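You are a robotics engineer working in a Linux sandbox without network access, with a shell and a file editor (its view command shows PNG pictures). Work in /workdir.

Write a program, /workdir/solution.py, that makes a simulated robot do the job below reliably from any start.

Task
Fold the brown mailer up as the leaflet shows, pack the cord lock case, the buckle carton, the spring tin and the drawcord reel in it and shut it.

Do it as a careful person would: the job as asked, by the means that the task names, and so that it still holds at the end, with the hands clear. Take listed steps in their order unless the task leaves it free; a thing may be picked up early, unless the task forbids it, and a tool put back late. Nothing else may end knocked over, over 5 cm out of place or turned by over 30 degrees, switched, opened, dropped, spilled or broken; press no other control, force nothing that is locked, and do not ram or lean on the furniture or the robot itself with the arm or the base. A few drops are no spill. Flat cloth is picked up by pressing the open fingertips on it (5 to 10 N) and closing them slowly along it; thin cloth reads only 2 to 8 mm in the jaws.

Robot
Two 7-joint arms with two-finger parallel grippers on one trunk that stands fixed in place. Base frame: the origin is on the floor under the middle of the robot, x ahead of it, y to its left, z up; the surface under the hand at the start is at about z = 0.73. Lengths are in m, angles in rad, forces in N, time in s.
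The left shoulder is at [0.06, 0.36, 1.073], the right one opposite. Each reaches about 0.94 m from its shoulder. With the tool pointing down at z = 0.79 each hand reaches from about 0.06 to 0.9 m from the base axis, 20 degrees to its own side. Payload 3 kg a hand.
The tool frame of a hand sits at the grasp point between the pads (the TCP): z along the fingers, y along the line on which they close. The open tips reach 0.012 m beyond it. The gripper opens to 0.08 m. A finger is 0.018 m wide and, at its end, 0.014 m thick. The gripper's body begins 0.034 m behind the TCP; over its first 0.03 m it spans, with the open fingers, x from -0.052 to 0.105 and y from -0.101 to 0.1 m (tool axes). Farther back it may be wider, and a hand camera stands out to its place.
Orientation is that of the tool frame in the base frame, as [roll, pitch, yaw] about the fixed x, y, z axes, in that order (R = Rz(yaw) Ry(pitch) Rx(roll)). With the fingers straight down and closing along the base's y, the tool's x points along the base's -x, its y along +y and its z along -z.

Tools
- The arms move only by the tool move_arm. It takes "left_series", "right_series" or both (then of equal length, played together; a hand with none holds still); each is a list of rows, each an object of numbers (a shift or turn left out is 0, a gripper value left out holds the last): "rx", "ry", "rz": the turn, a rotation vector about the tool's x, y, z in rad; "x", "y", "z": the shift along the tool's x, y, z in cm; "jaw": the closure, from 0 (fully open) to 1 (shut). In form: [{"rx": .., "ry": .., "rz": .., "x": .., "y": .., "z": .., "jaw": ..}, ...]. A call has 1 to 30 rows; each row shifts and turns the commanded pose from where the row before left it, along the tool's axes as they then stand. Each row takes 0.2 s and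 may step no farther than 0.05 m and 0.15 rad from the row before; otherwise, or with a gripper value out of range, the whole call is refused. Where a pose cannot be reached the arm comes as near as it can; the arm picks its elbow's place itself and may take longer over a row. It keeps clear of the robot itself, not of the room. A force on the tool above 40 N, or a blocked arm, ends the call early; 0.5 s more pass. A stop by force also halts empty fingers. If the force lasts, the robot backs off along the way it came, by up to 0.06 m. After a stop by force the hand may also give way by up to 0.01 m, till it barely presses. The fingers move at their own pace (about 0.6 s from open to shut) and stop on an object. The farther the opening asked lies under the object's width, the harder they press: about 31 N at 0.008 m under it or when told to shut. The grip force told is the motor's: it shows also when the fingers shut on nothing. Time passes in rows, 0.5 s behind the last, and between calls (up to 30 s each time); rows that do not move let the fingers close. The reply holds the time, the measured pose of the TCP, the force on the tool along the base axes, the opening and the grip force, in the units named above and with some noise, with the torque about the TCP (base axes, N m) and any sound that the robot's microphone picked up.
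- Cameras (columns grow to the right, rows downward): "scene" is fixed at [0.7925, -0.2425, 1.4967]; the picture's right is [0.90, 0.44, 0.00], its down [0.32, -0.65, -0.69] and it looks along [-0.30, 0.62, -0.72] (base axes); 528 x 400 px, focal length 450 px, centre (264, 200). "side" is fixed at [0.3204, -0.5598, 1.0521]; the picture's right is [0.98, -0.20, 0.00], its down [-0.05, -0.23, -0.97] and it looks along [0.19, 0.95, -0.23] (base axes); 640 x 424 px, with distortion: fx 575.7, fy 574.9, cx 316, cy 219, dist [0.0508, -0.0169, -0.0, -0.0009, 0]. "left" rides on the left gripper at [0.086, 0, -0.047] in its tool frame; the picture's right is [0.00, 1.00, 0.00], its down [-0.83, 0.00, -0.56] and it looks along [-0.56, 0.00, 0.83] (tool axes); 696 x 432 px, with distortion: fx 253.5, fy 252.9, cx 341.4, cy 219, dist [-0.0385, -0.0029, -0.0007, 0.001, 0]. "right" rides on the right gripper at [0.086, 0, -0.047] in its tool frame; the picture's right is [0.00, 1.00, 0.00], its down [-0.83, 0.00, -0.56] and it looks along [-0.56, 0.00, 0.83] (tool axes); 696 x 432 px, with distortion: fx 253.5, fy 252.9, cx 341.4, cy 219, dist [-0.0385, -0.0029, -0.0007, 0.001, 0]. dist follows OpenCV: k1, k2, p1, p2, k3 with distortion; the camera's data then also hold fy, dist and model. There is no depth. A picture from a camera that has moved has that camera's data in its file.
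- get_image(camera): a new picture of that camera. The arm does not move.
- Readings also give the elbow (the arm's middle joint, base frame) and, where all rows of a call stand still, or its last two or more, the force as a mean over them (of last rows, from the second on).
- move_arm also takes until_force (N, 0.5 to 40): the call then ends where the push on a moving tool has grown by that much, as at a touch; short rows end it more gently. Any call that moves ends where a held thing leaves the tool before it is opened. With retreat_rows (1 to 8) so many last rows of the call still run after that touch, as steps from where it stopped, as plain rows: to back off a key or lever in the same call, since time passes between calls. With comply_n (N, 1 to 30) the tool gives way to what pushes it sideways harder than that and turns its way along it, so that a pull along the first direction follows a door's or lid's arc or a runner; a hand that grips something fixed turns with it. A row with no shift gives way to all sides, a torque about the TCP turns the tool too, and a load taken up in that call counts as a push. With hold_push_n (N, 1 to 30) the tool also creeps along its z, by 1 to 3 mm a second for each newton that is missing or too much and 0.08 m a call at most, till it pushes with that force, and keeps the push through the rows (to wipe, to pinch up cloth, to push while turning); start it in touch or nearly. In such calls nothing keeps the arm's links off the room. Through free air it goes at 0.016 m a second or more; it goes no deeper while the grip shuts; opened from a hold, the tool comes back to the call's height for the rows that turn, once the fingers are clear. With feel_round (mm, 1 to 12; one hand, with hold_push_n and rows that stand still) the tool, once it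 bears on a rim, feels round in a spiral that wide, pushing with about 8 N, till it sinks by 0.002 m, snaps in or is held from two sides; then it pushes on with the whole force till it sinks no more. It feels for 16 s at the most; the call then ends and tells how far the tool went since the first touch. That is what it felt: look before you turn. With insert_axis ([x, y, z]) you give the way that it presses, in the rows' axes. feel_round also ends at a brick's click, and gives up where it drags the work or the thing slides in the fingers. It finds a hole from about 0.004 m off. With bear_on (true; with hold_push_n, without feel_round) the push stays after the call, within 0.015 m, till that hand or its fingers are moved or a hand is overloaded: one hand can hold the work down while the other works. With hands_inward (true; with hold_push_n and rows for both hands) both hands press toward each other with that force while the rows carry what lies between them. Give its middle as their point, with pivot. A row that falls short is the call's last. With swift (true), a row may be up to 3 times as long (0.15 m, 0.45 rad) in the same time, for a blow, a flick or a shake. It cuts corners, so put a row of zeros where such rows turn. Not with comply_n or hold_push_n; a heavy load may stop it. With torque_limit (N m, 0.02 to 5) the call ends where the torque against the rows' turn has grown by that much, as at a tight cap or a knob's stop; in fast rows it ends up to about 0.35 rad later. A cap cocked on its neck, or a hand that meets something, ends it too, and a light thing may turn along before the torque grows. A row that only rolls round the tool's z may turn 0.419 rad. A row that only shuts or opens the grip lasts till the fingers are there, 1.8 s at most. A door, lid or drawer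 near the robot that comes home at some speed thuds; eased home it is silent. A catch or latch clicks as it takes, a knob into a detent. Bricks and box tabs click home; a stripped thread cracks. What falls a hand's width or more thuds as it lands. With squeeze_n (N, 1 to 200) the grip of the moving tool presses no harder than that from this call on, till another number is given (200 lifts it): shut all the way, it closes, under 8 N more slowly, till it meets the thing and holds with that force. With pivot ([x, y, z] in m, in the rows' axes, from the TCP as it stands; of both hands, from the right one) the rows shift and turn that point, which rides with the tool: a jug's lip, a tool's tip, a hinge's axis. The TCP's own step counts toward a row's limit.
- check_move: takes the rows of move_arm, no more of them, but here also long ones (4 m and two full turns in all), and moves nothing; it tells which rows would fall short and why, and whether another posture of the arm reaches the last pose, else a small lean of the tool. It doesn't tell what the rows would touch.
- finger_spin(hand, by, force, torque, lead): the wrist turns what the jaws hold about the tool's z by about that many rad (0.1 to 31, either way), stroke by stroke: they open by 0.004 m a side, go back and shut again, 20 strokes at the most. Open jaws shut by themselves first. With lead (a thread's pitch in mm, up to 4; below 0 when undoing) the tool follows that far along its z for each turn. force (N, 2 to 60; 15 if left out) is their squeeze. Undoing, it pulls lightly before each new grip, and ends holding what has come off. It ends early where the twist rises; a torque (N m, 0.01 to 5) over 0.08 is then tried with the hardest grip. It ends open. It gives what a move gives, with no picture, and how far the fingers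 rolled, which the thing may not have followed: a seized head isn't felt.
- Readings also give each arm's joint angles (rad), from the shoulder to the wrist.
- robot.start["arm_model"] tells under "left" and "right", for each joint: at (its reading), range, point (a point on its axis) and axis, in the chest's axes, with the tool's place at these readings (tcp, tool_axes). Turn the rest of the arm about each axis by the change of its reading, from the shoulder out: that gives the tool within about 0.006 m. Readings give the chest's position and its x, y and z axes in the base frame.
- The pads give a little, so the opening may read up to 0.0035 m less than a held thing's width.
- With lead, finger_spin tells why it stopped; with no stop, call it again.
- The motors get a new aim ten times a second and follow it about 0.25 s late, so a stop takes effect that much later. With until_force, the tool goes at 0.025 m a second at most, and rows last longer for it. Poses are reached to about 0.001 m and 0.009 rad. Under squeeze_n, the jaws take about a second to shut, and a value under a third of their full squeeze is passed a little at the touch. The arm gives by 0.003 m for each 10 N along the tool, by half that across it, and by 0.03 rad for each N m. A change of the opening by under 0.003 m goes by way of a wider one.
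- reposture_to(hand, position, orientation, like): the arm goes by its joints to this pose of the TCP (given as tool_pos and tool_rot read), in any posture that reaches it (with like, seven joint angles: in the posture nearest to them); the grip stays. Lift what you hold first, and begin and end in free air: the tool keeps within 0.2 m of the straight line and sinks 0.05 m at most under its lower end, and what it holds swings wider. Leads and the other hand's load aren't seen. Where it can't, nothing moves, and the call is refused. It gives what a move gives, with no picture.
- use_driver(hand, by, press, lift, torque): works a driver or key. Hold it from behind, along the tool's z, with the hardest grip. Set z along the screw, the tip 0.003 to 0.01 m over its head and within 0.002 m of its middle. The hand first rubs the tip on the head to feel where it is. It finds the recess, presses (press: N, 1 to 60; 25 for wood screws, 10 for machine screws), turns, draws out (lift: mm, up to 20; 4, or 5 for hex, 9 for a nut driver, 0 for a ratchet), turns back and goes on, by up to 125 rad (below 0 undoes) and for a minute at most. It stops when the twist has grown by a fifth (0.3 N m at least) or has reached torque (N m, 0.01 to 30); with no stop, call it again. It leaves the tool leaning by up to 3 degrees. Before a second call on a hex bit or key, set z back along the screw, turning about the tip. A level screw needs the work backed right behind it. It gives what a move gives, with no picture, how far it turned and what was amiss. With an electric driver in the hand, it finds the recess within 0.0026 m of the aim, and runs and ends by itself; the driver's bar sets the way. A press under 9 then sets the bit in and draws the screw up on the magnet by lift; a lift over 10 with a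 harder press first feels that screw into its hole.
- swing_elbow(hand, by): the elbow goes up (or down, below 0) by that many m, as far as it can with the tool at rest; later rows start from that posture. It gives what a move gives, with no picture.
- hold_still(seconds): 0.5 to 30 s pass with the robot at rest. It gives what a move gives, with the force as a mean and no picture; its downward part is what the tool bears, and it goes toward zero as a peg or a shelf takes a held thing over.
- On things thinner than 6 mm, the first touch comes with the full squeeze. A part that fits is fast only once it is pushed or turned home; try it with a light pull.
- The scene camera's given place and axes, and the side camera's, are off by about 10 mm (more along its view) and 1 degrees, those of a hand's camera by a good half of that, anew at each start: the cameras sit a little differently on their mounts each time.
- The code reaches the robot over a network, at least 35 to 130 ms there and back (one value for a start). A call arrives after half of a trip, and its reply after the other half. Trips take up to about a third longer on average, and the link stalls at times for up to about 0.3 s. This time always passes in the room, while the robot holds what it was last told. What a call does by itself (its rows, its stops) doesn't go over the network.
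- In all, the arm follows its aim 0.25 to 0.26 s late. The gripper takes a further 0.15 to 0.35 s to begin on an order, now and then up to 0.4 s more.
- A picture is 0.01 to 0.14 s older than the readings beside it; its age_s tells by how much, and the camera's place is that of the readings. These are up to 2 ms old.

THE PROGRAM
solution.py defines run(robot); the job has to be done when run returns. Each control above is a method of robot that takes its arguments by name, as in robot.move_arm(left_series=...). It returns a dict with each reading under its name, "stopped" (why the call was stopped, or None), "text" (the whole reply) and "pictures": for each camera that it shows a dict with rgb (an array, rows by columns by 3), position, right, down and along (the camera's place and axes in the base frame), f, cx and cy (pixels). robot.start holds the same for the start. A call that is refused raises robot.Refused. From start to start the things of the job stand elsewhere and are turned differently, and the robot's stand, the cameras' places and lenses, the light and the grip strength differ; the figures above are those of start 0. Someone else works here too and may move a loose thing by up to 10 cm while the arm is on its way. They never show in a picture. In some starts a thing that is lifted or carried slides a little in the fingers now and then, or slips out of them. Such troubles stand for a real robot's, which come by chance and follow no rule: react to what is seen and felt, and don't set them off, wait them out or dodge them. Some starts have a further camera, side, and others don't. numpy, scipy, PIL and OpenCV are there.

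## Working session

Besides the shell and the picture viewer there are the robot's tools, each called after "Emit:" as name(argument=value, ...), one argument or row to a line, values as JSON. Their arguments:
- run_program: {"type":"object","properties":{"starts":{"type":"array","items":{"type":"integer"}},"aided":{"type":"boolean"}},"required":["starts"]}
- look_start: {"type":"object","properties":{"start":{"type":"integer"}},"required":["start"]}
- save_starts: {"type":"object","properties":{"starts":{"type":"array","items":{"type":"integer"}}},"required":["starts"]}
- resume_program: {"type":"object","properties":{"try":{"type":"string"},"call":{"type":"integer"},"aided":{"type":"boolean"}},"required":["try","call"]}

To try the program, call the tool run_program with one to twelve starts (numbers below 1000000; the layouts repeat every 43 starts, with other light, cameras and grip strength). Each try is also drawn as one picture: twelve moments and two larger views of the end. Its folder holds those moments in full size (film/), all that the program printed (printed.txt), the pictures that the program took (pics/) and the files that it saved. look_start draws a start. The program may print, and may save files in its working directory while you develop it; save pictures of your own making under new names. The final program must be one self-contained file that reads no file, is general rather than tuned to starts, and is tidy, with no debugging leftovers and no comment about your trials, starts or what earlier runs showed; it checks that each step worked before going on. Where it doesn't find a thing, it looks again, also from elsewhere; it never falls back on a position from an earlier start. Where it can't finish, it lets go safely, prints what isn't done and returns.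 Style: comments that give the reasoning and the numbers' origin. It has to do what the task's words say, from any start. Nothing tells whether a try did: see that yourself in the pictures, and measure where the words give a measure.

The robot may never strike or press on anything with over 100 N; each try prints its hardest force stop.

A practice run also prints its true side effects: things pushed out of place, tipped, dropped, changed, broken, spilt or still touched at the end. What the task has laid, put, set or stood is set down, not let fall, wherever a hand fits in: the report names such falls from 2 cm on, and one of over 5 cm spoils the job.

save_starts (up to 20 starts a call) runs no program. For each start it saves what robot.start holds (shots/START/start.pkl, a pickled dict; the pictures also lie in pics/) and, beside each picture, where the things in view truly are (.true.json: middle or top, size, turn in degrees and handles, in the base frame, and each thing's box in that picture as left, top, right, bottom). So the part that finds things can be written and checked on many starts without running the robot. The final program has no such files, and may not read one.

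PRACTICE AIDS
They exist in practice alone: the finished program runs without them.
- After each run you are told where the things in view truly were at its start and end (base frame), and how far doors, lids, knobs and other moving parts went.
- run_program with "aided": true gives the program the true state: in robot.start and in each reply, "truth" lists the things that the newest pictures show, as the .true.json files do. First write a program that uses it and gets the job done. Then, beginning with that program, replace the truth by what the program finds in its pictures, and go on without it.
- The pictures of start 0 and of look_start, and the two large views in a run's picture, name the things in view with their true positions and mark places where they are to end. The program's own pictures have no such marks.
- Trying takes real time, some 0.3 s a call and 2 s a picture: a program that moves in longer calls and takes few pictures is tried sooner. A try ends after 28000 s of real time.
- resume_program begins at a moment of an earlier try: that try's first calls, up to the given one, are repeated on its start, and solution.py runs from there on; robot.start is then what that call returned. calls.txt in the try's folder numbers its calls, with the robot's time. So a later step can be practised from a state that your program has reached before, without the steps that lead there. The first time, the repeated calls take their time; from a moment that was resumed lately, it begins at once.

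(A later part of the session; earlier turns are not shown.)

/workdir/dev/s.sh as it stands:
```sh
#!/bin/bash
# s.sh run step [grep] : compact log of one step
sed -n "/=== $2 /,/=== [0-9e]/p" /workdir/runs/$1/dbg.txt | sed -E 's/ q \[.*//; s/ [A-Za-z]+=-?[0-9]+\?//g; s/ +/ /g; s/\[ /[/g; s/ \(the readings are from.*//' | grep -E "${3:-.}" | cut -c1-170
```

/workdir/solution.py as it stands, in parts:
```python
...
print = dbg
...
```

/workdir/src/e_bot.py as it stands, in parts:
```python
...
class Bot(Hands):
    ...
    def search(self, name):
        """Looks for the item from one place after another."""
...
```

```bash
cd /workdir && cat src/a_geo.py
```

```text
import re
from contextlib import suppress

import cv2
import numpy as np
from scipy.spatial.transform import Rotation

# ---------------------------------------------------------------- geometry
# Lengths are in mm and angles in degrees; only the robot's calls use m and rad.
# A pose is (position, rotation matrix); a waypoint may add the jaws' opening.

X, Y, Z = np.eye(3)
TABLE = 730.0


class Trouble(Exception):
    """A step's check failed; the step is let go of and tried again."""


class OutOfReach(Trouble):
    """No posture follows the way; it may help to set the mailer more exactly in its place."""


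def vec(*parts):
    return np.array(parts, float)


def sin(angle):
    return np.sin(np.radians(angle))


def cos(angle):
    return np.cos(np.radians(angle))


def wrap(angle):
    return (angle + 180) % 360 - 180


def unit(v):
    return np.asarray(v, float) / np.linalg.norm(v)


def rot(axis, angle):
    x, y, z = unit(axis)
    k = np.array([[0, -z, y], [z, 0, -x], [-y, x, 0]])
    return np.eye(3) + sin(angle) * k + (1 - cos(angle)) * k @ k


def axes(along, closing):
    """Tool axes from the way the fingers point and the line on which they close."""
    z = unit(along)
    y = unit(closing - z * (closing @ z))
    return np.column_stack([np.cross(y, z), y, z])


def down(camera):
    """Fingers straight down, with the hand's camera on the given side."""
    return axes(-Z, np.cross(-Z, camera))


def lean(toward, angle):
    """Tips the top of the hand toward a level direction."""
    return rot(np.cross(Z, toward), angle)


def upright(R):
    """R, turned the shortest way till the fingers point down, but by 45 degrees at most."""
    axis = np.cross(R[:, 2], -Z)
    size = np.linalg.norm(axis)
    return R if size < 1e-6 else rot(axis, min(45, np.degrees(np.arctan2(size, -R[2, 2])))) @ R


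def between(a, b, step, turn, least=1):
    """Evenly spaced poses after a, up to b, at most step mm and turn rad apart."""
    (p, R), (q, Q) = a[:2], b[:2]
    spin = Rotation.from_matrix(R.T @ Q).as_rotvec()
    n = max(least, int(np.ceil(max(np.linalg.norm(q - p) / step, np.linalg.norm(spin) / turn) - 1e-6)))
    return [(p + (q - p) * i / n, R @ Rotation.from_rotvec(spin * i / n).as_matrix()) for i in range(1, n + 1)]


def moved(waypoint, x=0, y=0, z=0):
    return (waypoint[0] + vec(x, y, z), *waypoint[1:])


def backed_off(waypoint):
    """60 mm back along the fingers, and a little higher."""
    p, R = waypoint[:2]
    return p + 10 * Z - 60 * R[:, 2], R


def on_side(side, way):
    """Waypoints written for the mailer's right side (+1), mirrored for its left (-1)."""
    S = np.diag([side, 1.0, 1.0])
    return [(S @ w[0], S @ w[1] @ np.diag([1.0, side, 1.0]), *w[2:]) for w in way]


def touching(point, R, spot, opening=None):
    """The waypoint at which the hand's own `spot` (tool axes) lies at `point`."""
    return point - R @ vec(*spot), R, opening


def gap(balls, others):
    """The least distance to the other balls, for each set of balls; balls are (centres, radii)."""
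    (centres, radii), (places, sizes) = balls, others
    places = places.reshape(-1, 3)
    squares = (centres ** 2).sum(2)[:, :, None] + (places ** 2).sum(1) - 2 * centres @ places.T
    return (np.sqrt(np.maximum(squares, 0)) - radii[:, None] - np.resize(sizes, len(places))).min((1, 2))


# ---------------------------------------------------------------- the mailer
# Mailer frame: origin under the middle of the base, x along the base's long side,
# y toward the lid. The outline was measured in pictures of the flat blank; the card
# is 3 mm thick and its creases lie in its middle plane.

HALF_CARD = 1.5


def both_halves(half):
    return half + [(-x, y) for x, y in reversed(half)]


def panel_table():
    """name: (panel it hangs on, way out from its crease, crease's distance, flat outline)."""
    panels = {
        'base': (None, -Y, -55.5, both_halves([(93.4, -55.5), (93.4, 55.5)])),
        'front': ('base', -Y, 55.5, both_halves([(0, -102.5), (8, -106), (11, -113), (90, -113), (90, -55.5)])),
        'back': ('base', Y, 55.5, both_halves([(90, 55.5), (90, 113.5)])),
        'lid': ('back', Y, 113.5, both_halves([(82, 113.5), (82, 221.1)])),
        'tuck': ('lid', Y, 221.1, both_halves([(76.7, 221.1), (76.7, 253), (73, 263), (65, 270.5), (55, 272.5)])),
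    }
    ear = [(90, 58.5), (140, 58.5), (140, 96), (116, 110), (90, 110.7)]
    inner = [(158.1, 52.3), (213, 49.7), (213, 42), (216, 37), (216, 21), (213, 15)]
    wing = [(82, 115), (100, 124), (110, 133), (120, 146), (130, 163), (130, 197.5), (82, 214.7)]
    for name, s in (('left', -1), ('right', 1)):
        for part, parent, crease, outline in (
                ('front ear', 'front', 90, [(x, -y) for x, y in ear]),
                ('back ear', 'back', 90, ear),
                ('outer wall', 'base', 93.4, [(93.4, -56.5), (151.3, -56.5), (151.3, 56.5), (93.4, 56.5)]),
                ('wall top', name + ' outer wall', 151.3, [(151.3, -53), (158.1, -53), (158.1, 53), (151.3, 53)]),
                ('inner wall', name + ' wall top', 158.1, inner + [(x, -y) for x, y in reversed(inner)]),
                ('wing', 'lid', 82, wing)):
            panels[f'{name} {part}'] = (parent, s * X, crease, [(s * x, y) for x, y in outline])
    return panels


PANELS = panel_table()


def placed(state):
    """Each panel's rotation and shift from the flat blank to the base frame.

    A state holds the mailer's 'x', 'y' and 'yaw', and the angle of each crease that is bent.
    The base's own angle is how far the lid's weight has rocked it back, about the back crease.
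    """
    frames = {None: (rot(Z, state['yaw']), vec(state['x'], state['y'], TABLE))}
    for name, (parent, out, crease, _) in PANELS.items():
        R, t = frames[parent]
        if state.get(name):
            bend, hinge = rot(np.cross(out, Z), state[name]), crease * out + HALF_CARD * Z
            R, t = R @ bend, t + R @ (hinge - bend @ hinge)
        frames[name] = R, t
    del frames[None]
    return frames


def panel_points(spacing=None):
    """Each panel's corners, or points along its edges, on both faces of the card."""
    points = {}
    for name, (*_, outline) in PANELS.items():
        a = np.array(outline, float)
        if spacing:
            edges = zip(a, np.roll(a, -1, 0))
            a = np.array([p + (q - p) * (i + 0.5) / n for p, q in edges
                          for n in [int(np.linalg.norm(q - p) / spacing)] for i in range(n)])
        points[name] = np.vstack([np.c_[a, np.full(len(a), z)] for z in (0, 2 * HALF_CARD)])
    return points


def in_room(points, state):
    """Points given for each panel, as one array in the base frame."""
    return np.vstack([points[name] @ R.T + t for name, (R, t) in placed(state).items()])
```

```bash
cd /workdir && for r in runs/076_start*; do echo $r; dev/s.sh $(basename $r) 8 | grep -E "set_front|fold_left_flap|STOP" | head -5 | cut -c1-175; done
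```

```text
runs/076_start172
[238] set_front:1860 r [68 -55 48] e [-0.2 0.8 3.5] F [2. -1.5 6.3] w 2.5 | rP=82 rbe=90 rO=90 rI=98 rfe=90 B=83 L=3 F=89 lfe=70 M(-1,1,1) y-0 t0
[242] set_front:1860 r [68 -61 48] e [-0.6 1.4 3.4] F [-0.9 1. 5.5] w 2.5 | rP=82 rbe=90 rO=90 rI=98 rfe=90 B=83 F=89 lO=10 M(-1,1,7) y-0 t5
[244] fold_left_flap:1953 l [-112 -12 103] e [-0.6 -0.5 0.9] F [-1.5 0. -0.3] w 0.0 | rP=82 rO=90 rI=98 rfe=89 F=84 lO=86 lP=4 lI=3 lfe=89 M(1,1,2) y0 t0
[245] set_front:1860 r [68 -55 48] e [-0.2 0.3 3.4] F [-0.9 0. 8.7] w 2.5 | rP=82 rO=90 rI=98 rfe=90 F=89 lO=86 lP=4 lI=3 lfe=89 M(-1,1,2) y-0 t0
[246] fold_left_flap:1956 l [-78 -12 75] e [-1.2 -0.2 0.7] F [-0.4 -0.1 0.8] w 54.6 | rP=82 rO=90 rI=98 rfe=90 F=89 lbe=90 lO=90 lP=78 lI=10 lfe=90 M(2,1,1) y0 t0
runs/076_start174
[244] set_front:1860 r [68 -55 48] e [0.3 -0.4 3.2] F [0.8 -2.5 7.6] w 2.7 | B=83 F=90 rO=90 rbe=89 lfe=70 rfe=90 rP=83 rI=96 M(1,0,1) y-0 t0
[248] set_front:1860 r [68 -61 48] e [0.2 0.6 3.2] F [-1.4 -1.4 7.8] w 2.7 | B=83 F=89 lO=11 rO=90 rbe=89 rfe=90 rP=83 rI=96 M(1,0,6) y-0 t5
[250] fold_left_flap:1953 l [-112 -12 103] e [-0.3 -0.2 -0.1] F [-0.8 0.6 -0.1] w 0.2 | F=84 lO=86 rO=90 lfe=89 lP=4 rfe=89 lI=3 rP=83 rI=96 M(2,-0,2) y-1 t0
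[251] set_front:1860 r [68 -55 48] e [1. 1.3 3.1] F [1.5 -2.1 8. ] w 2.7 | F=90 lO=86 rO=90 lfe=89 lP=4 rfe=90 lI=3 rP=83 rI=96 M(2,2,1) y-0 t0
[252] fold_left_flap:1956 l [-78 -12 75] e [-0.2 -0.6 0.5] F [-0.9 0.4 1.3] w 54.5 | F=90 lO=90 rO=90 lbe=90 lfe=90 lP=78 rfe=90 lI=10 rP=83 rI=96 M(2,-1,1) y-1 t0
runs/076_start176
[224] set_front:1860 r [68 -55 48] e [-0.4 1.2 3.3] F [3.7 -1. 9.5] w 2.8 | L=3 B=83 F=90 lfe=66 rO=90 rfe=90 rbe=90 rP=82 rI=98 M(0,2,1) y0 t0
[228] set_front:1860 r [68 -61 48] e [-0.6 1.1 3.2] F [-1.4 0.3 7.4] w 2.8 | B=83 lO=8 F=90 rO=90 rfe=90 rbe=90 rP=82 rI=98 M(0,1,7) y0 t6
[230] fold_left_flap:1953 l [-112 -12 103] e [0.7 -0.1 -0.8] F [-0.7 1.1 -0.6] w 0.2 | lO=84 lP=11 lI=4 F=83 lfe=88 rO=90 rfe=89 rP=82 rI=98 M(2,-1,2) y0 t0
[231] set_front:1860 r [68 -55 48] e [0. 0.5 3.1] F [0.2 -0.2 4.9] w 2.8 | lO=84 lP=11 lI=4 F=89 lfe=89 rO=90 rfe=90 rP=82 rI=98 M(1,1,2) y0 t0
[232] fold_left_flap:1956 l [-77 -12 75] e [0.9 -0.4 0.6] F [-2. 0.7 1.3] w 54.8 | lbe=90 lO=90 lP=78 lI=10 F=89 lfe=90 rO=90 rfe=90 rP=82 rI=98 M(2,-1,1) y-1 t0
runs/076_start177
[275] set_front:1860 r [68 -56 48] e [0.4 0.5 4. ] F [-0.2 1.3 7.8] w 2.6 | rO=90 rbe=90 rP=80 rI=100 B=83 rfe=90 F=90 L=3 lfe=84 M(-0,1,2) y-0 t0
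[279] set_front:1860 r [68 -61 48] e [0.4 0.3 3.8] F [0.2 0.3 11.5] w 2.6 | rO=90 rbe=90 rP=80 rI=100 B=83 rfe=90 F=90 lO=34 M(-0,-0,7) y-0 t6
[281] fold_left_flap:1953 l [-112 -12 103] e [0.9 -0.1 -0.2] F [-0.8 -0. -0.5] w 0.1 | rO=90 rP=80 rI=100 rfe=90 F=88 lO=89 lP=3 lfe=89 M(-0,-2,5) y-1 t4
[282] set_front:1860 r [68 -56 48] e [0.1 -0.2 4. ] F [-0.2 -0.4 8.2] w 2.6 | rO=90 rP=80 rI=100 rfe=90 F=90 lO=89 lP=3 lfe=89 M(-0,1,2) y-0 t0
[283] fold_left_flap:1956 l [-77 -12 75] e [-0.2 -0.6 0.7] F [0.8 -0.1 1.3] w 55.0 | rO=90 rP=80 rI=100 rfe=90 F=90 lbe=90 lO=90 lP=78 lI=10 lfe=90 M(-0,-2,1) y-1 t0
runs/076_start180
[223] set_front:1860 r [68 -55 48] e [0.6 1. 2.8] F [0.3 0.1 8.1] w 2.8 | B=85 rbe=89 lfe=67 rO=90 rP=87 F=90 rI=92 rfe=90 M(0,2,1) y-1 t0
[227] set_front:1860 r [68 -61 48] e [0.5 0.7 2.8] F [-0.6 1.1 7.6] w 2.8 | B=85 rbe=89 rO=90 rP=87 lO=8 F=90 rI=92 rfe=90 M(0,1,7) y0 t6
[229] fold_left_flap:1953 l [-112 -12 103] e [0.7 -0.5 -0.2] F [-0.9 -0.7 0.6] w 0.0 | lI=10 lfe=71 lP=78 rO=89 rP=87 lbe=74 F=83 rI=92 rfe=89 M(1,-0,1) y-1 t0
[230] set_front:1860 r [68 -55 48] e [0.4 0.3 2.7] F [0.3 -1.3 8.3] w 2.8 | rbe=89 lfe=69 rO=90 rP=87 lbe=74 F=89 rI=92 rfe=90 M(0,2,2) y-1 t0
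[231] fold_left_flap:1956 l [-78 -12 75] e [0.8 0. 0.2] F [-0. -0.6 -0.4] w 54.9 | rbe=89 lfe=69 rO=90 rP=87 lO=10 lbe=74 F=89 rI=92 rfe=90 M(0,-0,2) y0 t0
runs/076_start191
[262] set_front:1860 r [68 -55 48] e [-0.1 -0.4 3.3] F [1. -1.6 6.3] w 2.7 | rO=90 rP=82 rbe=89 rI=97 rfe=90 B=83 F=90 L=4 lfe=71 M(-1,-0,2) y0 t0
[266] set_front:1860 r [68 -61 48] e [-0.4 0.1 3.2] F [0.2 0.9 6.2] w 2.6 | rO=90 rP=82 rbe=89 rI=97 rfe=90 B=83 F=89 lO=11 M(-1,-0,6) y0 t5
[268] fold_left_flap:1953 l [-112 -12 103] e [-0.7 -0.5 0.1] F [-0.5 1. 0.9] w 0.0 | rO=90 rP=82 rI=97 rfe=89 F=84 lfe=89 lO=87 lP=4 lI=3 M(-0,1,1) y-1 t0
[269] set_front:1860 r [68 -55 48] e [-0.3 0. 3.2] F [0.9 -1.4 7.3] w 2.7 | rO=90 rP=82 rI=97 rfe=90 F=89 lfe=89 lO=87 lP=4 lI=3 M(-1,1,2) y-1 t0
[270] fold_left_flap:1956 l [-78 -12 75] e [0.8 -0.2 0.7] F [-1.1 -1.1 1.4] w 54.5 | rO=90 rP=82 rI=97 rfe=90 F=89 lfe=90 lO=90 lP=78 lI=10 lbe=90 M(1,2,1) y-1 t0
runs/076_start192
[248] set_front:1860 r [68 -55 48] e [-0.1 -0.2 4.3] F [0.1 -2.9 9.3] w 2.8 | rbe=89 rO=90 B=83 rP=82 rI=97 L=5 rfe=90 F=90 lfe=70 M(-1,0,1) y0 t0
[252] set_front:1860 r [68 -61 48] e [-0.1 0.6 3.9] F [-0.2 -1.6 9.6] w 2.8 | rbe=89 rO=90 B=83 rP=82 rI=97 rfe=90 F=89 lO=11 M(-1,0,6) y0 t5
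[254] fold_left_flap:1953 l [-112 -12 103] e [0.4 0.3 0.2] F [-0.8 0.4 -1.8] w 0.0 | rO=90 rP=82 rI=97 rfe=89 F=84 lO=86 lP=4 lfe=89 lI=3 M(2,0,2) y-1 t0
[255] set_front:1860 r [68 -55 48] e [0.4 0.3 4.2] F [0.5 -0.2 8.8] w 2.8 | rO=90 rP=82 rI=97 rfe=90 F=89 lO=86 lP=4 lfe=89 lI=3 M(0,1,1) y-1 t0
[256] fold_left_flap:1956 l [-77 -12 75] e [-0.1 -0.4 0.2] F [-0.6 1.3 1.3] w 54.8 | rO=90 rP=82 rI=97 rfe=90 F=89 lO=90 lbe=90 lP=78 lfe=90 lI=10 M(2,0,1) y-1 t0
runs/076_start193
[222] set_front:1860 r [68 -55 48] e [0.2 1. 3.1] F [1.6 3. 6.7] w 3.1 | rbe=89 B=83 L=3 rO=90 rP=82 rI=97 rfe=90 F=89 lfe=70 M(-0,2,2) y0 t0
[226] set_front:1860 r [68 -61 48] e [0.1 0.8 2.9] F [1.4 -0.9 9.3] w 2.6 | rbe=89 B=83 rO=90 rP=82 rI=97 rfe=90 F=89 lO=11 M(-0,1,7) y0 t5
[228] fold_left_flap:1953 l [-112 -12 103] e [-0.8 -0.4 0.3] F [-0.9 0.2 0. ] w 0.0 | rO=90 rP=82 rI=97 rfe=89 F=83 lO=86 lfe=89 lP=4 lI=3 M(1,-1,2) y-1 t0
[229] set_front:1860 r [68 -55 48] e [0.1 0.8 2.8] F [-0.2 -1.4 7.1] w 2.8 | rO=90 rP=82 rI=97 rfe=90 F=89 lO=86 lfe=89 lP=4 lI=3 M(-0,2,1) y-1 t0
[230] fold_left_flap:1956 l [-78 -12 75] e [-0.2 -0.1 0.2] F [-0.5 0.2 1.3] w 55.4 | rO=90 rP=82 rI=97 rfe=90 lbe=90 F=89 lO=90 lfe=90 lP=79 lI=10 M(1,-1,1) y0 t0
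runs/076_start197
runs/076_start199
[265] set_front:1860 r [68 -55 48] e [-0. -0.6 2.9] F [0.5 -1.1 7.2] w 2.8 | B=83 rbe=90 rO=90 rP=84 F=90 lfe=84 rI=95 rfe=90 M(1,0,1) y-0 t0
[269] set_front:1860 r [68 -61 48] e [-0.4 0.2 3.1] F [1.6 -0.4 9.2] w 2.8 | B=83 rbe=90 rO=90 rP=84 F=90 lO=32 rI=95 rfe=90 M(-0,-0,7) y-0 t6
[271] fold_left_flap:1953 l [-112 -12 103] e [-0.5 -0.3 0.1] F [-0.4 0.1 -0.1] w 0.3 | rO=90 rP=84 F=88 lO=88 lfe=89 lP=3 rI=95 rfe=90 M(0,-1,5) y-1 t4
[272] set_front:1860 r [68 -55 48] e [0.2 0.1 2.8] F [2. -1.7 8.8] w 2.8 | rO=90 rP=84 F=90 lO=88 lfe=89 lP=3 rI=95 rfe=90 M(-0,-0,2) y-0 t0
[273] fold_left_flap:1956 l [-78 -12 75] e [-0.5 0. 0.9] F [-0.6 -0.2 1.4] w 55.1 | rO=90 lbe=90 rP=84 F=90 lO=90 lfe=90 lP=78 lI=10 rI=95 rfe=90 M(1,-0,1) y-1 t0
runs/076_start201
[246] set_front:1860 r [68 -55 48] e [-0.1 0.6 3.3] F [1.1 -0.3 8.6] w 2.8 | B=83 rbe=89 rO=90 F=89 rP=84 rfe=90 rI=96 lfe=70 M(0,1,2) y-0 t0
[250] set_front:1860 r [68 -61 48] e [-0.6 1. 3.2] F [-0.1 1.1 9. ] w 2.8 | B=83 rbe=89 rO=90 F=89 rP=84 rfe=90 lO=12 rI=96 M(0,1,6) y-0 t5
[252] fold_left_flap:1953 l [-112 -12 103] e [-1.3 -0.4 -0.2] F [-1.4 0.6 -0.6] w 0.1 | rO=90 F=84 rP=84 rfe=89 lO=85 rI=96 lfe=89 lP=4 lI=3 M(2,0,2) y-0 t0
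[253] set_front:1860 r [68 -55 48] e [-0. 0. 3.1] F [-0.2 -2.2 9.3] w 2.8 | rO=90 F=89 rP=84 rfe=90 lO=85 rI=96 lfe=89 lP=4 lI=3 M(0,2,2) y-0 t0
[254] fold_left_flap:1956 l [-78 -12 75] e [0. 0.2 1.6] F [-0.7 0.5 0.7] w 55.2 | rO=90 F=89 rP=84 rfe=90 lbe=90 lO=90 rI=96 lfe=90 lP=77 lI=9 M(3,1,1) y-0 t0
runs/076_start205
[220] set_front:1860 r [68 -55 48] e [0.5 0.9 3.9] F [3.5 -1.5 9.7] w 3.0 | rfe=90 F=90 rO=90 rP=84 rI=96 rbe=89 lfe=71 B=83 L=3 M(1,1,1) y1 t0
[224] set_front:1860 r [68 -61 48] e [0.3 1.2 3.4] F [2.3 0.6 10.5] w 2.6 | rfe=90 F=89 rO=90 rP=84 rI=96 rbe=89 B=83 lO=12 M(1,1,6) y-0 t5
[226] fold_left_flap:1953 l [-112 -12 103] e [0.5 -0.3 1.7] F [-1. -1.1 0.5] w 0.0 | rfe=89 F=84 rO=90 rP=84 rI=96 lfe=89 lO=87 lP=4 lI=3 M(1,-1,2) y-1 t0
[227] set_front:1860 r [68 -55 48] e [0.3 0.2 3.6] F [1.1 -0.8 10.3] w 3.0 | rfe=90 F=89 rO=90 rP=84 rI=96 lfe=89 lO=87 lP=4 lI=3 M(1,1,1) y-0 t0
[228] fold_left_flap:1956 l [-78 -12 75] e [-0.1 0.1 0.9] F [0.1 0.6 1.2] w 55.1 | rfe=90 F=89 rO=90 rP=84 rI=96 lfe=90 lO=90 lP=78 lI=10 lbe=90 M(1,-1,1) y-1 t0
```

```bash
cd /workdir && for s in 177 199 180; do echo $s; grep -n -E "===|lfe=" runs/076_start$s/dbg.txt | python3 -c "
import sys,re
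last=None
for l in sys.stdin:
    m=re.search(r'lfe=(-?\d+)',l)
    if '===' in l: print(l.strip()[:70]); 
    elif m and (last is None or abs(int(m.group(1))-last)>=2): last=int(m.group(1)); print('   ',l.strip()[:170])
    if '=== 9' in l: break
" | sed -n '/=== 5/,$p'; done
```

```text
177
113:[113] === 5 folding in the left ears t=220 real 170
    140:[143]     fold_front_ear:1745 l [-98 -25  96] e [0.6 2.  0.2] F [ 0.2 -0.7 -0.2] w 23.7 | B=77? F=70 L=5 lbe=75 lfe=67 M(0,-2,2) y0 t0 q [-0.19  0.2   0.42  2.67 -0.5
    150:[152]     raise_flap:1789 l [-103  -28  104] e [-0.4 -0.5  0.8] F [ 0.3 -0.2  0.9] w 0.0 | B=68? F=65 L=4 lbe=89 lO=89 lP=7 lI=6 lfe=89 M(-1,-3,2) y-0 t0 q [ 0.24  0.
    151:[154]     raise_flap:1791 l [-214  -28   72] e [-1.9 -0.3  0.5] F [ 0.   0.4 -1. ] w 0.0 | B=73 F=65? L=5 lbe=75 lO=46 lfe=67 M(-1,-4,2) y-0 t0 q [ 0.07  0.27 -0.18  
154:[156] === 6 folding in the right ears t=298 real 252
218:[220] === 7 rolling in the right wall t=420 real 381
    246:[248]     approach:1018 l [-68 -68 101] e [ 1.6 -1.7 -1.5] F [-0.  -0.3  0.3] w 50.1 | rO=90 rbe=90 rP=70 rI=110 B=82 rfe=90 F=82 L=3? lbe=75? lO=32 lfe=72 M(-1,-1,2)
    249:[251]     set_front:1860 l [-68 -55  48] e [-1.3 -0.6  3.4] F [-2.1 -4.3 11.8] w 3.3 | rO=90 rbe=90 rP=70 rI=110 B=82? rfe=90 F=87 L=3? lbe=75 lO=32 lfe=79 M(-0,-0,1)
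269:[269] === 8 rolling in the left wall t=505 real 468
    274:[274]     pinch:1527 r [ 68 -55  51] e [0.4 0.1 1.2] F [-0.5  0.1  0.8] w 2.6 | rO=90 rbe=90 rP=80 rI=100 B=83 rfe=90 F=89 L=3 lbe=75? lO=32? lfe=83 M(-0,1,2) y-0 t0 
    280:[281]     fold_left_flap:1953 l [-112  -12  103] e [ 0.9 -0.1 -0.2] F [-0.8 -0.  -0.5] w 0.1 | rO=90 rbe=90? rP=80 rI=100 B=83? rfe=90 F=88 L=3? lbe=75? lO=89 lP=3 lf
307:[303] === 9 packing the spring tin t=561 real 528
199
137:[134] === 5 folding in the left ears t=257 real 202
    164:[164]     fold_front_ear:1745 l [-98 -25  96] e [0.2 1.9 0. ] F [0.  0.1 0.3] w 23.6 | B=80? L=5 lbe=74 F=70 lfe=67 M(1,-3,2) y-0 t0 q [-0.29  0.26  0.6   2.61 -0.68 
    174:[173]     raise_flap:1789 l [-103  -28  104] e [-0.   0.9 -0.9] F [-1.1  0.2 -0.2] w 0.0 | B=68? lbe=89 F=65 lO=89 lfe=89 lP=7 lI=6 M(1,1,2) y-0 t0 q [ 0.4   0.19 -0.
    175:[175]     raise_flap:1791 l [-214  -28   72] e [-0.8  0.7  0.5] F [-0.3  0.4  0.1] w 0.0 | B=76 L=3 lbe=74 F=65? lO=46 lfe=67 M(1,1,2) y-0 t0 q [ 0.23  0.26 -0.2   2.
178:[177] === 6 folding in the right ears t=339 real 288
218:[217] === 7 rolling in the right wall t=420 real 380
    243:[243]     approach:1018 l [-68 -68 101] e [0.1 0.7 1.1] F [ 0.2 -0.2 -0.4] w 49.9 | B=83 rbe=89 rO=89 lbe=74? rP=81 F=83 lO=32 lfe=73 rI=87 rfe=89 M(2,-0,1) y-0 t0 q 
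    246:[246]     set_front:1860 l [-68 -55  48] e [-0.2  0.3  3.4] F [-0.  -3.1  8.2] w 3.5 | B=83? rbe=89 rO=89 lbe=74 rP=80 F=87 lO=32 lfe=79 rI=88 rfe=89 M(2,2,1) y-1 t0 
262:[259] === 8 rolling in the left wall t=496 real 449
    267:[264]     pinch:1527 r [ 68 -55  51] e [ 0.2 -1.2 -0.1] F [ 0.3 -0.2  1. ] w 2.8 | B=83 rbe=90 rO=90 lbe=74? rP=84 F=90 lO=32? lfe=84 rI=95 rfe=90 M(1,0,2) y-0 t0 q [
    273:[271]     fold_left_flap:1953 l [-112  -12  103] e [-0.5 -0.3  0.1] F [-0.4  0.1 -0.1] w 0.3 | B=83? rbe=90? rO=90 lbe=74? rP=84 F=88 lO=88 lfe=89 lP=3 rI=95 rfe=90 M
294:[289] === 9 packing the spring tin t=549 real 511
180
89:[91] === 5 folding in the left ears t=196 real 162
    116:[121]     fold_front_ear:1745 l [-98 -25  96] e [ 0.1  2.2 -1.4] F [-0.7  0.3 -0.4] w 23.8 | B=80? lfe=68 L=5 lbe=74 F=71 M(1,-4,2) y-0 t0 q [-0.28  0.26  0.58  2.6  
    126:[130]     raise_flap:1789 l [-103  -28  104] e [-1.3  0.2  0.1] F [-1.1 -0.2  2. ] w 0.0 | B=68? lI=6 lfe=88 lP=6 lO=86 lbe=88 F=71? M(4,2,1) y1 t0 q [ 0.38  0.18 -0.
    127:[132]     raise_flap:1791 l [-214  -28   72] e [ 0.9  0.  -0.6] F [-0.1  0.6  0.1] w 0.0 | B=75 lfe=68 lO=45 lbe=74 F=71? M(3,3,2) y1 t0 q [ 0.21  0.26 -0.18  2.58  1
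130:[134] === 6 folding in the right ears t=277 real 243
170:[174] === 7 rolling in the right wall t=363 real 343
216:[217] === 8 rolling in the left wall t=442 real 420
    227:[229]     fold_left_flap:1953 l [-112  -12  103] e [ 0.7 -0.5 -0.2] F [-0.9 -0.7  0.6] w 0.0 | B=85? rbe=89? lI=10 lfe=71 lP=78 rO=89 rP=87 lO=27? lbe=74 F=83 rI=92 r
    228:[230]     set_front:1860 r [ 68 -55  48] e [0.4 0.3 2.7] F [ 0.3 -1.3  8.3] w 2.8 | B=85? rbe=89 lfe=69 lP=78? rO=90 rP=87 lO=27? lbe=74 F=89 rI=92 rfe=90 M(0,2,2) y-
    230:[232]     fold_left_flap:1957 l [-72 -12  47] e [ 0.7  3.7 12. ] F [-2.   0.3 26.1] w 50.2 | B=85? rbe=89 lfe=78 lP=37 rO=90 rP=87 lO=7 lbe=74 F=91 rI=92 rfe=90 M(1,-
    232:[234]     after_stop:757 r [ 68 -55  48] e [0.3 1.1 2.7] F [ 3.  -1.6 12.1] w 2.8 | B=85? rbe=89 lfe=85 lP=37 rO=90 rP=87 lO=18 lbe=74 F=91 rI=92 rfe=90 M(-1,1,2) y0 
    236:[237]     seat_wall:1876 l [-88 -12  32] e [-1.4  0.7  0.2] F [-3.7  0.9  2.1] w 3.0 | B=85? rbe=89? lfe=90 lP=33 rO=90 rP=87 lO=18 lbe=74 F=91 rI=92 rfe=90 M(0,-1,2)
    238:[238]     release:1036 l [-88 -12 107] e [-0.3  1.  -0.3] F [-0.1  0.4 -0.9] w 79.9 | B=85? rbe=89 lfe=83 lP=33? rO=90 rP=87 lO=18 lbe=74 F=91 rI=92 rfe=90 M(0,-0,2) 
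    256:[258]     set_front:1860 r [ 68 -55  48] e [-0.5  0.6  3.4] F [ 2.1 -2.3  8.9] w 2.6 | B=85? rbe=89? lI=4 lfe=87 lP=56 rO=90 rP=87 lO=61 lbe=74? F=90 rI=92 rfe=90 M(1
    257:[259]     fold_left_flap:1956 l [-77 -12  75] e [0.9 0.9 1. ] F [-0.1  0.8  0.3] w 54.9 | B=85? rbe=89? lI=9 lfe=89 lP=82 rO=90 rP=87 lO=87 lbe=89 F=90 rI=92 rfe=90 M
277:[276] === 9 packing the spring tin t=545 real 533
```

```bash
cd /workdir && cat src/e_bot.py && sed -n 215,405p src/d_arm.py
```

```text
# ---------------------------------------------------------------- hands and eyes together

ROOM = {'x': 0, 'y': 0, 'yaw': 0}  # the base frame, as a frame of work
FITS = 0.6  # a right fit has at least this share of the mailer's outline on an edge in the picture


def distance(a, b):
    return np.hypot(a['x'] - b['x'], a['y'] - b['y'])


def near(a, b, reach, turn):
    return distance(a, b) < reach and abs(wrap(a['yaw'] - b['yaw'])) < turn


def fit_mailer(shots, state, loose, doubt):
    """The state that fits the shots, and how well. The loose creases may be 5 degrees off, those in doubt more."""
    spread = {**dict.fromkeys(loose, 5), 'x': 12, 'y': 12, 'yaw': 4, **doubt}
    fit = fine_fit(shots, state, spread)
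    if doubt or fit[1] < 0.8:
        # A wall that leans toward the camera looks much like one that leans away, so the state that is
        # expected stands unless another fits clearly better.
        other = fine_fit(shots, rough_fit(shots, state, {k: v / 2 for k, v in spread.items()}, 3)[0], spread)
        if other[1] > fit[1] + 0.03 or overlap(shots, other[0]) > overlap(shots, fit[0]) + 60:
            fit = other
    if fit[1] < FITS:
        # Someone may have moved it by 100 mm.
        shifts = range(-120, 121, 30)
        starts = [{**state, 'x': state['x'] + x, 'y': state['y'] + y, 'yaw': state['yaw'] + yaw}
                  for x in shifts for y in shifts for yaw in range(-45, 46, 15)]
        for start in sorted(starts, key=lambda start: -overlap(shots, start))[:3]:
            start = rough_fit(shots, start, {'x': 16, 'y': 16, 'yaw': 8}, 3)[0]
            fit = max(fit, fine_fit(shots, rough_fit(shots, start, spread, 3)[0], spread), key=lambda fit: fit[1])
    return fit


class Bot(Hands):
    """Keeps track of the mailer, the items and what each hand holds."""

    def __init__(self, robot):
        super().__init__(robot)
        self.mount = {hand: np.zeros(6) for hand in OTHER}
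        self.casts = {hand: [] for hand in OTHER}
        self.state, self.items, self.holding, self.packed = None, {}, {}, []
        self.settled = set()  # creases that are held in place or hidden, and so no longer looked for
        self.first_place = self.place = None
        self.leeway = 20  # how far the mailer may lie from its place of work

    def shot(self, hand, picture=None):
        picture = picture or self.robot.get_image(camera=hand)['pictures'][hand]
        (p, R), half = self.measured(hand), self.width(hand) / 2
        fingers = [(p + R @ vec(0, side * (half + y), z), radius)
                   for side in (-1, 1) for y, z, radius in ((7, 3, 19), (10, -14, 21), (14, -30, 24))]
        centres, radii = self.balls(OTHER[hand])
        return Shot(picture, self.mount[hand], self.casts[hand], fingers + list(zip(centres[0], radii)))

    def expect(self, values):
        self.state = {**self.state, **values}
        # A swing may sink by 50 mm, and the fingertips are to pass 20 mm above the card.
        self.high = max(200, in_room(CORNERS, self.state)[:, 2].max() - TABLE + TIP + 70)

    def settle(self, angles):
        self.expect(angles)
        self.settled.update(angles)

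    def loose(self):
        return [name for name in self.state if name in PANELS and name not in self.settled]

    def look(self, hands, doubt=None):
        """Finds the mailer anew with these hands' cameras; their frames of work follow it."""
        state, share = fit_mailer([self.shot(hand) for hand in hands], self.state, self.loose(), doubt or {})
        if share < FITS:
            raise Trouble('the mailer does not look as it should')
        self.expect(state)
        for hand in hands:
            self.set_frame(hand, state)

    def check(self, hand, creases):
        """Looks whether the creases rest as they should; each comes with its usual, least and greatest angle."""
        self.expect({name: angles[0] for name, angles in creases.items()})
        self.look([hand], {name: 30 for name in creases})
        for name, (_, least, greatest) in creases.items():
            if not least < self.state[name] < greatest:
                raise Trouble(f'the {name} stands at {self.state[name]:.0f} degrees')

    def clear_for(self, hand, way):
        """Parks the other hand if it is idle and in the way."""
        other = OTHER[hand]
        if other not in self.holding and self.plan(hand, way, self.balls(other))[1] > self.plan(hand, way)[1] + 1:
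            self.park(other, self.sweep(hand, way))

    def approach(self, hand, way, leave_room=None):
        """Takes the hand to the way's start, with a last look from above it."""
        self.release(hand)
        self.set_frame(hand, self.state)
        self.clear_for(hand, way)
        self.swing(hand, way, leave_room)
        before = self.state
        self.look([hand])
        if not near(before, self.state, 20, 6):
            raise Trouble('the mailer has moved')
        self.go(hand, way[:1])

    def park(self, hand, leave_room=None):
        """Draws the hand back to its own side."""
        self.release(hand)
        self.set_frame(hand, ROOM)
        y = min(480, self.room.wall - 150) if hand == 'left' else -380
        ways = [[(vec(x, y, z), down(camera))] for x, z, camera in ((320, 380, -X), (330, 560, -X), (640, 420, -X))]
        others = self.balls(OTHER[hand])
        self.swing(hand, min(ways, key=lambda way: self.plan(hand, way, others, leave_room)[1]), leave_room)

    def release(self, hand):
        """Takes the push off a held wall, opens and backs off along the fingers."""
        held = self.holding.pop(hand, None)
        if held:
            p, R = self.pose(hand)
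            # A side wall that is not seated uncurls, and would hook on a finger that stayed near.
            opening = 80 if held == 'side wall' else min(80, max(50, self.width(hand) + 14))
            p = p + Z * (20 if held == 'ears' else 5)
            self.go(hand, [(p, R, opening)] * 4 + [backed_off((p, R))], step=25)

    def set_down(self, hand):
        """What the jaws hold aloft is lowered to where it was gripped, or till it bears on something."""
        p, R = self.pose(hand)
        if self.width(hand) > 1.5 and self.reply[hand + '_finger_force'] > 5 and p[2] > self.gripped_at[hand] + 10:
            with suppress(Trouble):
                self.go(hand, [(vec(p[0], p[1], self.gripped_at[hand]), R)], step=10, again=0, until_force=8)

    def let_go(self):
        """Frees both hands, whatever they were at."""
        for hand in OTHER:
            try:
                self.set_down(hand)
                if self.pose(hand)[0][2] < self.high - 1:
                    self.holding.setdefault(hand, 'something')
                self.release(hand)
                self.rise(hand)
            except (Trouble, self.robot.Refused):
                self.take_aim(OTHER)

    def look_from_both_sides(self):
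        for hand in OTHER:
            self.set_frame(hand, self.place)
            way = on_side(SIDE[hand], [(vec(200, -10, 310), down(X))])
            self.clear_for(hand, way)
            self.swing(hand, way)
        self.look(OTHER, dict.fromkeys(self.loose(), 30))

    # ---- the items

    def table_area(self):
        return self.room.edge, 950, self.place['y'] - 150, self.room.wall

    def spot(self, name, shots, area):
        """Notes the item's place, if any of the shots shows it."""
        found = [find_item(name, shot, self.room, self.state, area) for shot in shots]
        found = [item for item in found if item]
        if found:
            self.items[name] = max(found, key=lambda item: item['score'])
        return bool(found)

    def search(self, name):
        """Looks for the item from one place after another."""
        self.release('left')
        self.set_frame('left', ROOM)
        x, y = self.room.edge, self.room.wall
        for place, camera in (((x + 130, y - 200), -X), ((x + 300, y - 130), Y), ((x + 300, y - 300), -Y),
                              ((x + 130, y - 450), -X)):
            way = [(vec(*place, 310), down(camera))]
            self.clear_for('left', way)
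            self.swing('left', way)
            if self.spot(name, [self.shot('left')], self.table_area()):
                return
        raise Trouble(f'the {name} is nowhere to be seen')


def survey(bot):
    """Finds the blank, the room and the items, and sets the hand cameras right.

    A camera's offset on its mount turns with the hand, so views from opposite sides tell it.
    """
    shots = [bot.shot(hand) for hand in OTHER]
    blank = find_blank(shots)
    if blank is None:
        raise Trouble('no blank in sight')
    bot.room = Room(shots, blank)
    middle = vec(blank['x'] - 54 * sin(blank['yaw']), blank['y'] + 54 * cos(blank['yaw']), 0)
    middle = np.minimum(middle, vec(min(510, bot.room.foot(middle[1]) - 200), 130, 0))  # within both arms' reach
    for hand, offset, camera in (('right', vec(0, 60, 310), Y), ('right', vec(0, -90, 220), -Y),
                                 ('right', vec(-30, -300, 310), -Y), ('left', vec(0, 90, 220), Y),
                                 ('left', vec(0, -10, 310), -Y)):
        bot.set_frame(hand, ROOM)
        bot.swing(hand, [(middle + offset, down(camera))])
        shots.append(bot.shot(hand))
    bot.swing('left', [(vec(bot.room.edge + 150, bot.room.wall - 210, 310), down(-X))])
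    shots.append(bot.shot('left'))
    blank, share = find_blank(shots[2:]) or blank, 0
    for _ in range(2):
        blank, share = fine_fit(shots, blank, {'x': 50, 'y': 50, 'yaw': 20}, list(bot.mount.values()))
    if share < 0.75:
        for mount in bot.mount.values():
            mount[:] = 0
        raise Trouble('the views of the blank do not agree')
    bot.state, bot.room = blank, Room(shots, blank)
    # The mailer is worked on with its lid away from the robot, 520 mm from the wall: that leaves the left arm
    # and the items their room. The arms have most play 490 mm ahead. Lying flat it needs 335 mm to the leaflet.
    y = bot.room.wall - 520
    foot = bot.room.foot(y + vec(-130, -60, 0, 60, 130)).min()
    x = min(max(490, bot.room.edge + 135), foot - 200)
    bot.place = {'x': x, 'y': y, 'yaw': -90}
    bot.first_place = {**bot.place, 'x': min(max(420, bot.room.edge + 35), foot - 335)}
    for name in ITEMS:
        if not bot.spot(name, [shots[0], shots[-1]], bot.table_area()):
            bot.search(name)
            clearance = self.room.clearance(some(self.arm['left'].balls(q), UPPER_ARM, WRIST))
            margin = clearance[1:] - min(3, clearance[0] - 1)
            # With the wrist straight it may go another way than foreseen, by 150 mm for each rad that the hand turns.
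            sure = margin > 150 * np.cumsum(turns * (np.abs(q[1:, 5]) < 0.25))
            if margin.min() > 0 and sure[0]:
                return np.cumprod(sure).sum()
            self.reply = self.robot.swing_elbow(hand='left', by=0.012)
        self.shun(['left'])
        raise Trouble('the left elbow would meet the wall')

    def shun(self, hands):
        for hand in hands:
            self.shunned[hand].append(self.joints(hand))

    def take_aim(self, hands):
        self.aim.update({hand: self.measured(hand) for hand in hands})

    def after_stop(self, ways, part, step, turn, again, options):
        """A stop sets the commanded poses to where the hands are. A jolt passes, so the move is taken up again."""
        why, meant = self.reply['stopped'], dict(self.aim)
        self.take_aim(OTHER)
        if 'blocked' in why:
            self.shun(ways)
        # Card that gives way in the jaws is reported as having left them.
        gave_way = 'left the tool' in why and all(self.width(hand) > 1.5 for hand in OTHER if f'{hand} hand' in why)
        if not (again > 0 and 'force' in why or again > -4 and gave_way):
            raise Trouble(why)
        row = re.search(r'row (\d+)', why)
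        number = min(part[:int(row[1])] if row else part,
                     key=lambda row: sum(np.linalg.norm(row[2][hand][0] - self.aim[hand][0]) for hand in ways))[0]
        for hand in set(OTHER) - set(ways):
            if np.linalg.norm(meant[hand][0] - self.aim[hand][0]) > 3:
                self.go(hand, [self.to_frame(hand, meant[hand])], step=4, again=0)
        self.together({hand: way[number:] for hand, way in ways.items()}, step, turn, again - 1, **options)

    def go(self, hand, way, **options):
        self.together({hand: way}, **options)

    def grip(self, hand, opening, squeeze=200):
        self.go(hand, [(*self.pose(hand), opening)], squeeze_n=squeeze)
        self.gripped_at[hand] = self.pose(hand)[0][2]

    def shift(self, hand, *shifts, **options):
        p, R = self.pose(hand)
        self.go(hand, [(p + shift, R) for shift in np.cumsum(shifts, axis=0)], **options)

    def press(self, hand, newtons):
        """Sinks till the hand bears on the work with about this force; the arm gives by 1 mm for each 3 N or so."""
        for _ in range(4):
            missing = newtons - self.force(hand)[2]
            depth = min(5, missing / 3.3, 12 - self.short(hand)[2])
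            if depth < 1:
                return
            self.shift(hand, -depth * Z, 0 * Z, step=2)

    def rise(self, hand):
        """Straight up, and upright once it is clear: leaning, the wrist might come too near the shoulder."""
        p, R = self.pose(hand)
        if p[2] < self.high - 1:
            way = [(vec(p[0], p[1], min(p[2] + 45, self.high)), R), self.over((p, R))]
            try:
                self.go(hand, way)
            except Trouble:
                self.go(hand, way[1:] if self.give_way(OTHER[hand]) else [self.to_frame(hand, self.came_from[hand])])

    def give_way(self, hand):
        """If the hand is aloft and near the other arm, it moves off by 100 mm; tells whether it did."""
        (ours, radii), (theirs, sizes) = self.balls(hand), self.balls(OTHER[hand])
        apart = ours[0, WRIST:, None] - theirs[0]
        gaps = np.linalg.norm(apart, axis=2) - radii[WRIST:, None] - sizes
        if gaps.min() > 60 or self.pose(hand)[0][2] < self.high - 20:
            return False
        away = unit(apart.reshape(-1, 3)[gaps.argmin()] * vec(1, 1, 0))
        self.shift(hand, self.frame[hand][0].T @ (100 * away))
        return True

    def wait(self, seconds):
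        self.reply = self.robot.hold_still(seconds=seconds)

    # ---- choosing postures
    # Straight moves keep the posture that they begin in, so each way begins with a swing to the
    # posture that follows it best: clear of the joints' limits, the room and the other arm.

    def over(self, waypoint):
        return vec(*waypoint[0][:2], max(self.high, waypoint[0][2])), upright(waypoint[1])

    def crowding(self, hand, q, others):
        """The cost of coming near anything, for each series of postures."""
        balls = self.arm[hand].balls(q)
        cost = np.maximum(0, 20 - self.arm[hand].own_clearance(balls)) ** 2 / 60
        if self.room:
            # The robot keeps clear of itself, but not of the room.
            clearance = self.room.clearance(some(balls, UPPER_ARM, FINGERS))
            cost += np.maximum(0, 25 - clearance) ** 2 / 60 + UNREACHABLE * (clearance < -5)
        if others:
            # It stops at a gap of 5 mm or less between these balls.
            apart = gap(balls, others)
            cost += np.maximum(0, 40 - apart) ** 2 / 200 + 1.5 * np.maximum(0, 14 - apart)
        return cost.reshape(len(q), -1).max(1)

    def plan(self, hand, way, others=None, leave_room=None):
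        """The best series of postures for the way, beginning and ending above it, and its cost.

        others: balls to keep clear of all the way; leave_room: balls that the other arm sweeps afterward.
        """
        arm, at = self.arm[hand], self.to_base(hand, self.over(way[0]))
        series = [arm.postures(*at)]
        if not len(series[0]):
            return None, np.inf
        cost = np.zeros(len(series[0]))
        ends = []
        for waypoint in [*way, backed_off(way[-1]), self.over(backed_off(way[-1]))]:
            for at in between(at, self.to_base(hand, waypoint), 60, 0.25):
                q, error = arm.solve(series[-1], *at)
                cost = np.maximum(cost, np.where(error > 1, 30 * error, 0))
                series.append(q)
            ends.append(len(series) - 1)
        q, now = np.stack(series, 1), self.joints(hand)
        slack = np.minimum(q - arm.low, arm.high - q).min(1)
        cost += 200 * (np.maximum(0, 0.25 - slack) ** 2).sum(1)
        # A joint that jumps tells of a singular pose; the arm itself tends to keep its third joint near 0.
        cost += 20 * np.maximum(0, np.abs(np.diff(q, axis=1)).max((1, 2)) - 0.45) + 2 * np.abs(q[:, :, 2]).mean(1)
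        # With the wrist straight, the elbow has to swing to turn the hand, and it is hard to tell how far.
        cost += 20 * np.maximum(0, 0.3 - np.abs(q[:, :, 5]).min(1))
        cost += 10 * sum(np.abs(q - bad).max(2).min(1) < 0.3 for bad in self.shunned[hand])
        # A crowded swing to the start counts for little, since a detour can be taken.
        cost += 0.2 * np.abs(q[:, 0] - now).max(1) + np.minimum(4, self.swing_cost(hand, now, q[:, 0], others)[0])
        cost += self.crowding(hand, q, others)
        if leave_room:
            cost += self.crowding(hand, q[:, ends[-3], None], leave_room)
        return q[np.argmin(cost)], cost.min()

    def swing_cost(self, hand, start, goal, others):
        """For each row of starts and goals: the swing's cost, and the tool's least height on the way."""
        arm, q = self.arm[hand], passed(start, goal)
        p = arm.forward(q.reshape(-1, 7))[0].reshape(len(q), -1, 3) - TABLE * Z
        cost, lowest = self.crowding(hand, q, others), p[:, :, 2].min(1)
        if self.room:
            # Rather than let the tool sink by 50 mm or stray by 200, the robot takes a way of its own, some
            # 100 mm off this one. The postures looked at leave out the ends, and so show 3/4 of either.
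            sinks = lowest < p[:, [0, -1], 2].min(1) - 37
            strays = np.linalg.norm(p[:, p.shape[1] // 2] - p[:, [0, -1]].mean(1), axis=1) > 150
            clearance = self.room.clearance(some(arm.balls(q), UPPER_ARM, FINGERS)).reshape(len(q), -1).min(1)
            cost += (sinks | strays) * np.maximum(0, 100 - clearance) / 5
        return cost, lowest

    def detour(self, hand, goal, others):
        """The postures to swing through: the goal, and before it one raised or turned aside if that gives more room."""
        def best_of(vias):
            vias = np.clip(np.vstack(vias), arm.low + 0.1, arm.high - 0.1)
            costs, lowest = zip(self.swing_cost(hand, now, vias, others), self.swing_cost(hand, vias, goal, others))
            costs = 1 + np.hypot(*costs) + np.maximum(0, self.high - 30 - np.minimum(*lowest))
            return vias[np.argmin(costs)], costs.min()

        arm, now, goal = self.arm[hand], self.joints(hand), goal[None]
        direct = self.swing_cost(hand, now, goal, others)[0][0]
        if direct < 1.5:
            return goal
        aside = [now + share * (goal - now) + vec(turn, -lift, 0, bend, 0, 0, 0) for share in (0, 0.5, 1)
                 for turn in (-0.7, 0, 0.7) for lift in (-0.4, 0, 0.4, 0.8) for bend in (-0.5, 0, 0.4)]
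        # Where only the elbow swings round, the tool sinks halfway; there it may just be lifted.
        halfway = passed(now, goal)[0, 5:14:2]
        p, R = arm.forward(halfway)[:2]
        via, cost = best_of(aside + [arm.solve(halfway, p + vec(50, 0, lift), R, 8)[0] for lift in (100, 160, 220, 280)])
        for size in (0.3, 0.3, 0.3, 0.15, 0.15, 0.15):
            if cost > 1.5:
                via, cost = best_of([via, via + size * np.eye(7), via - size * np.eye(7)])
        if min(direct, cost) > UNREACHABLE:
            raise Trouble(f'the {hand} arm has no room to swing')
        return goal if direct < cost else np.vstack([via, goal])

    def swing(self, hand, way, leave_room=None):
        """Brings the hand above the way's start."""
        self.rise(hand)
        others = self.balls(OTHER[hand])
        series, cost = self.plan(hand, way, others, leave_room)
        if cost > UNREACHABLE:
            raise OutOfReach(f'the {hand} arm cannot reach')
        postures = self.detour(hand, series[0], others)
        for q, p, R in zip(postures, *self.arm[hand].forward(postures)[:2]):
            self.reply = self.robot.reposture_to(hand=hand, position=(p / 1000).tolist(), like=q.tolist(),
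                                                 orientation=Rotation.from_matrix(R).as_euler('xyz').tolist())
            self.aim[hand] = self.came_from[hand] = p, R
            if self.reply['stopped']:
                self.take_aim(OTHER)
                raise Trouble(self.reply['stopped'])

    def sweep(self, hand, way):
        """The balls that the arm would sweep along the way."""
        q, _ = self.plan(hand, way)
        return None if q is None else self.arm[hand].balls(q)
```

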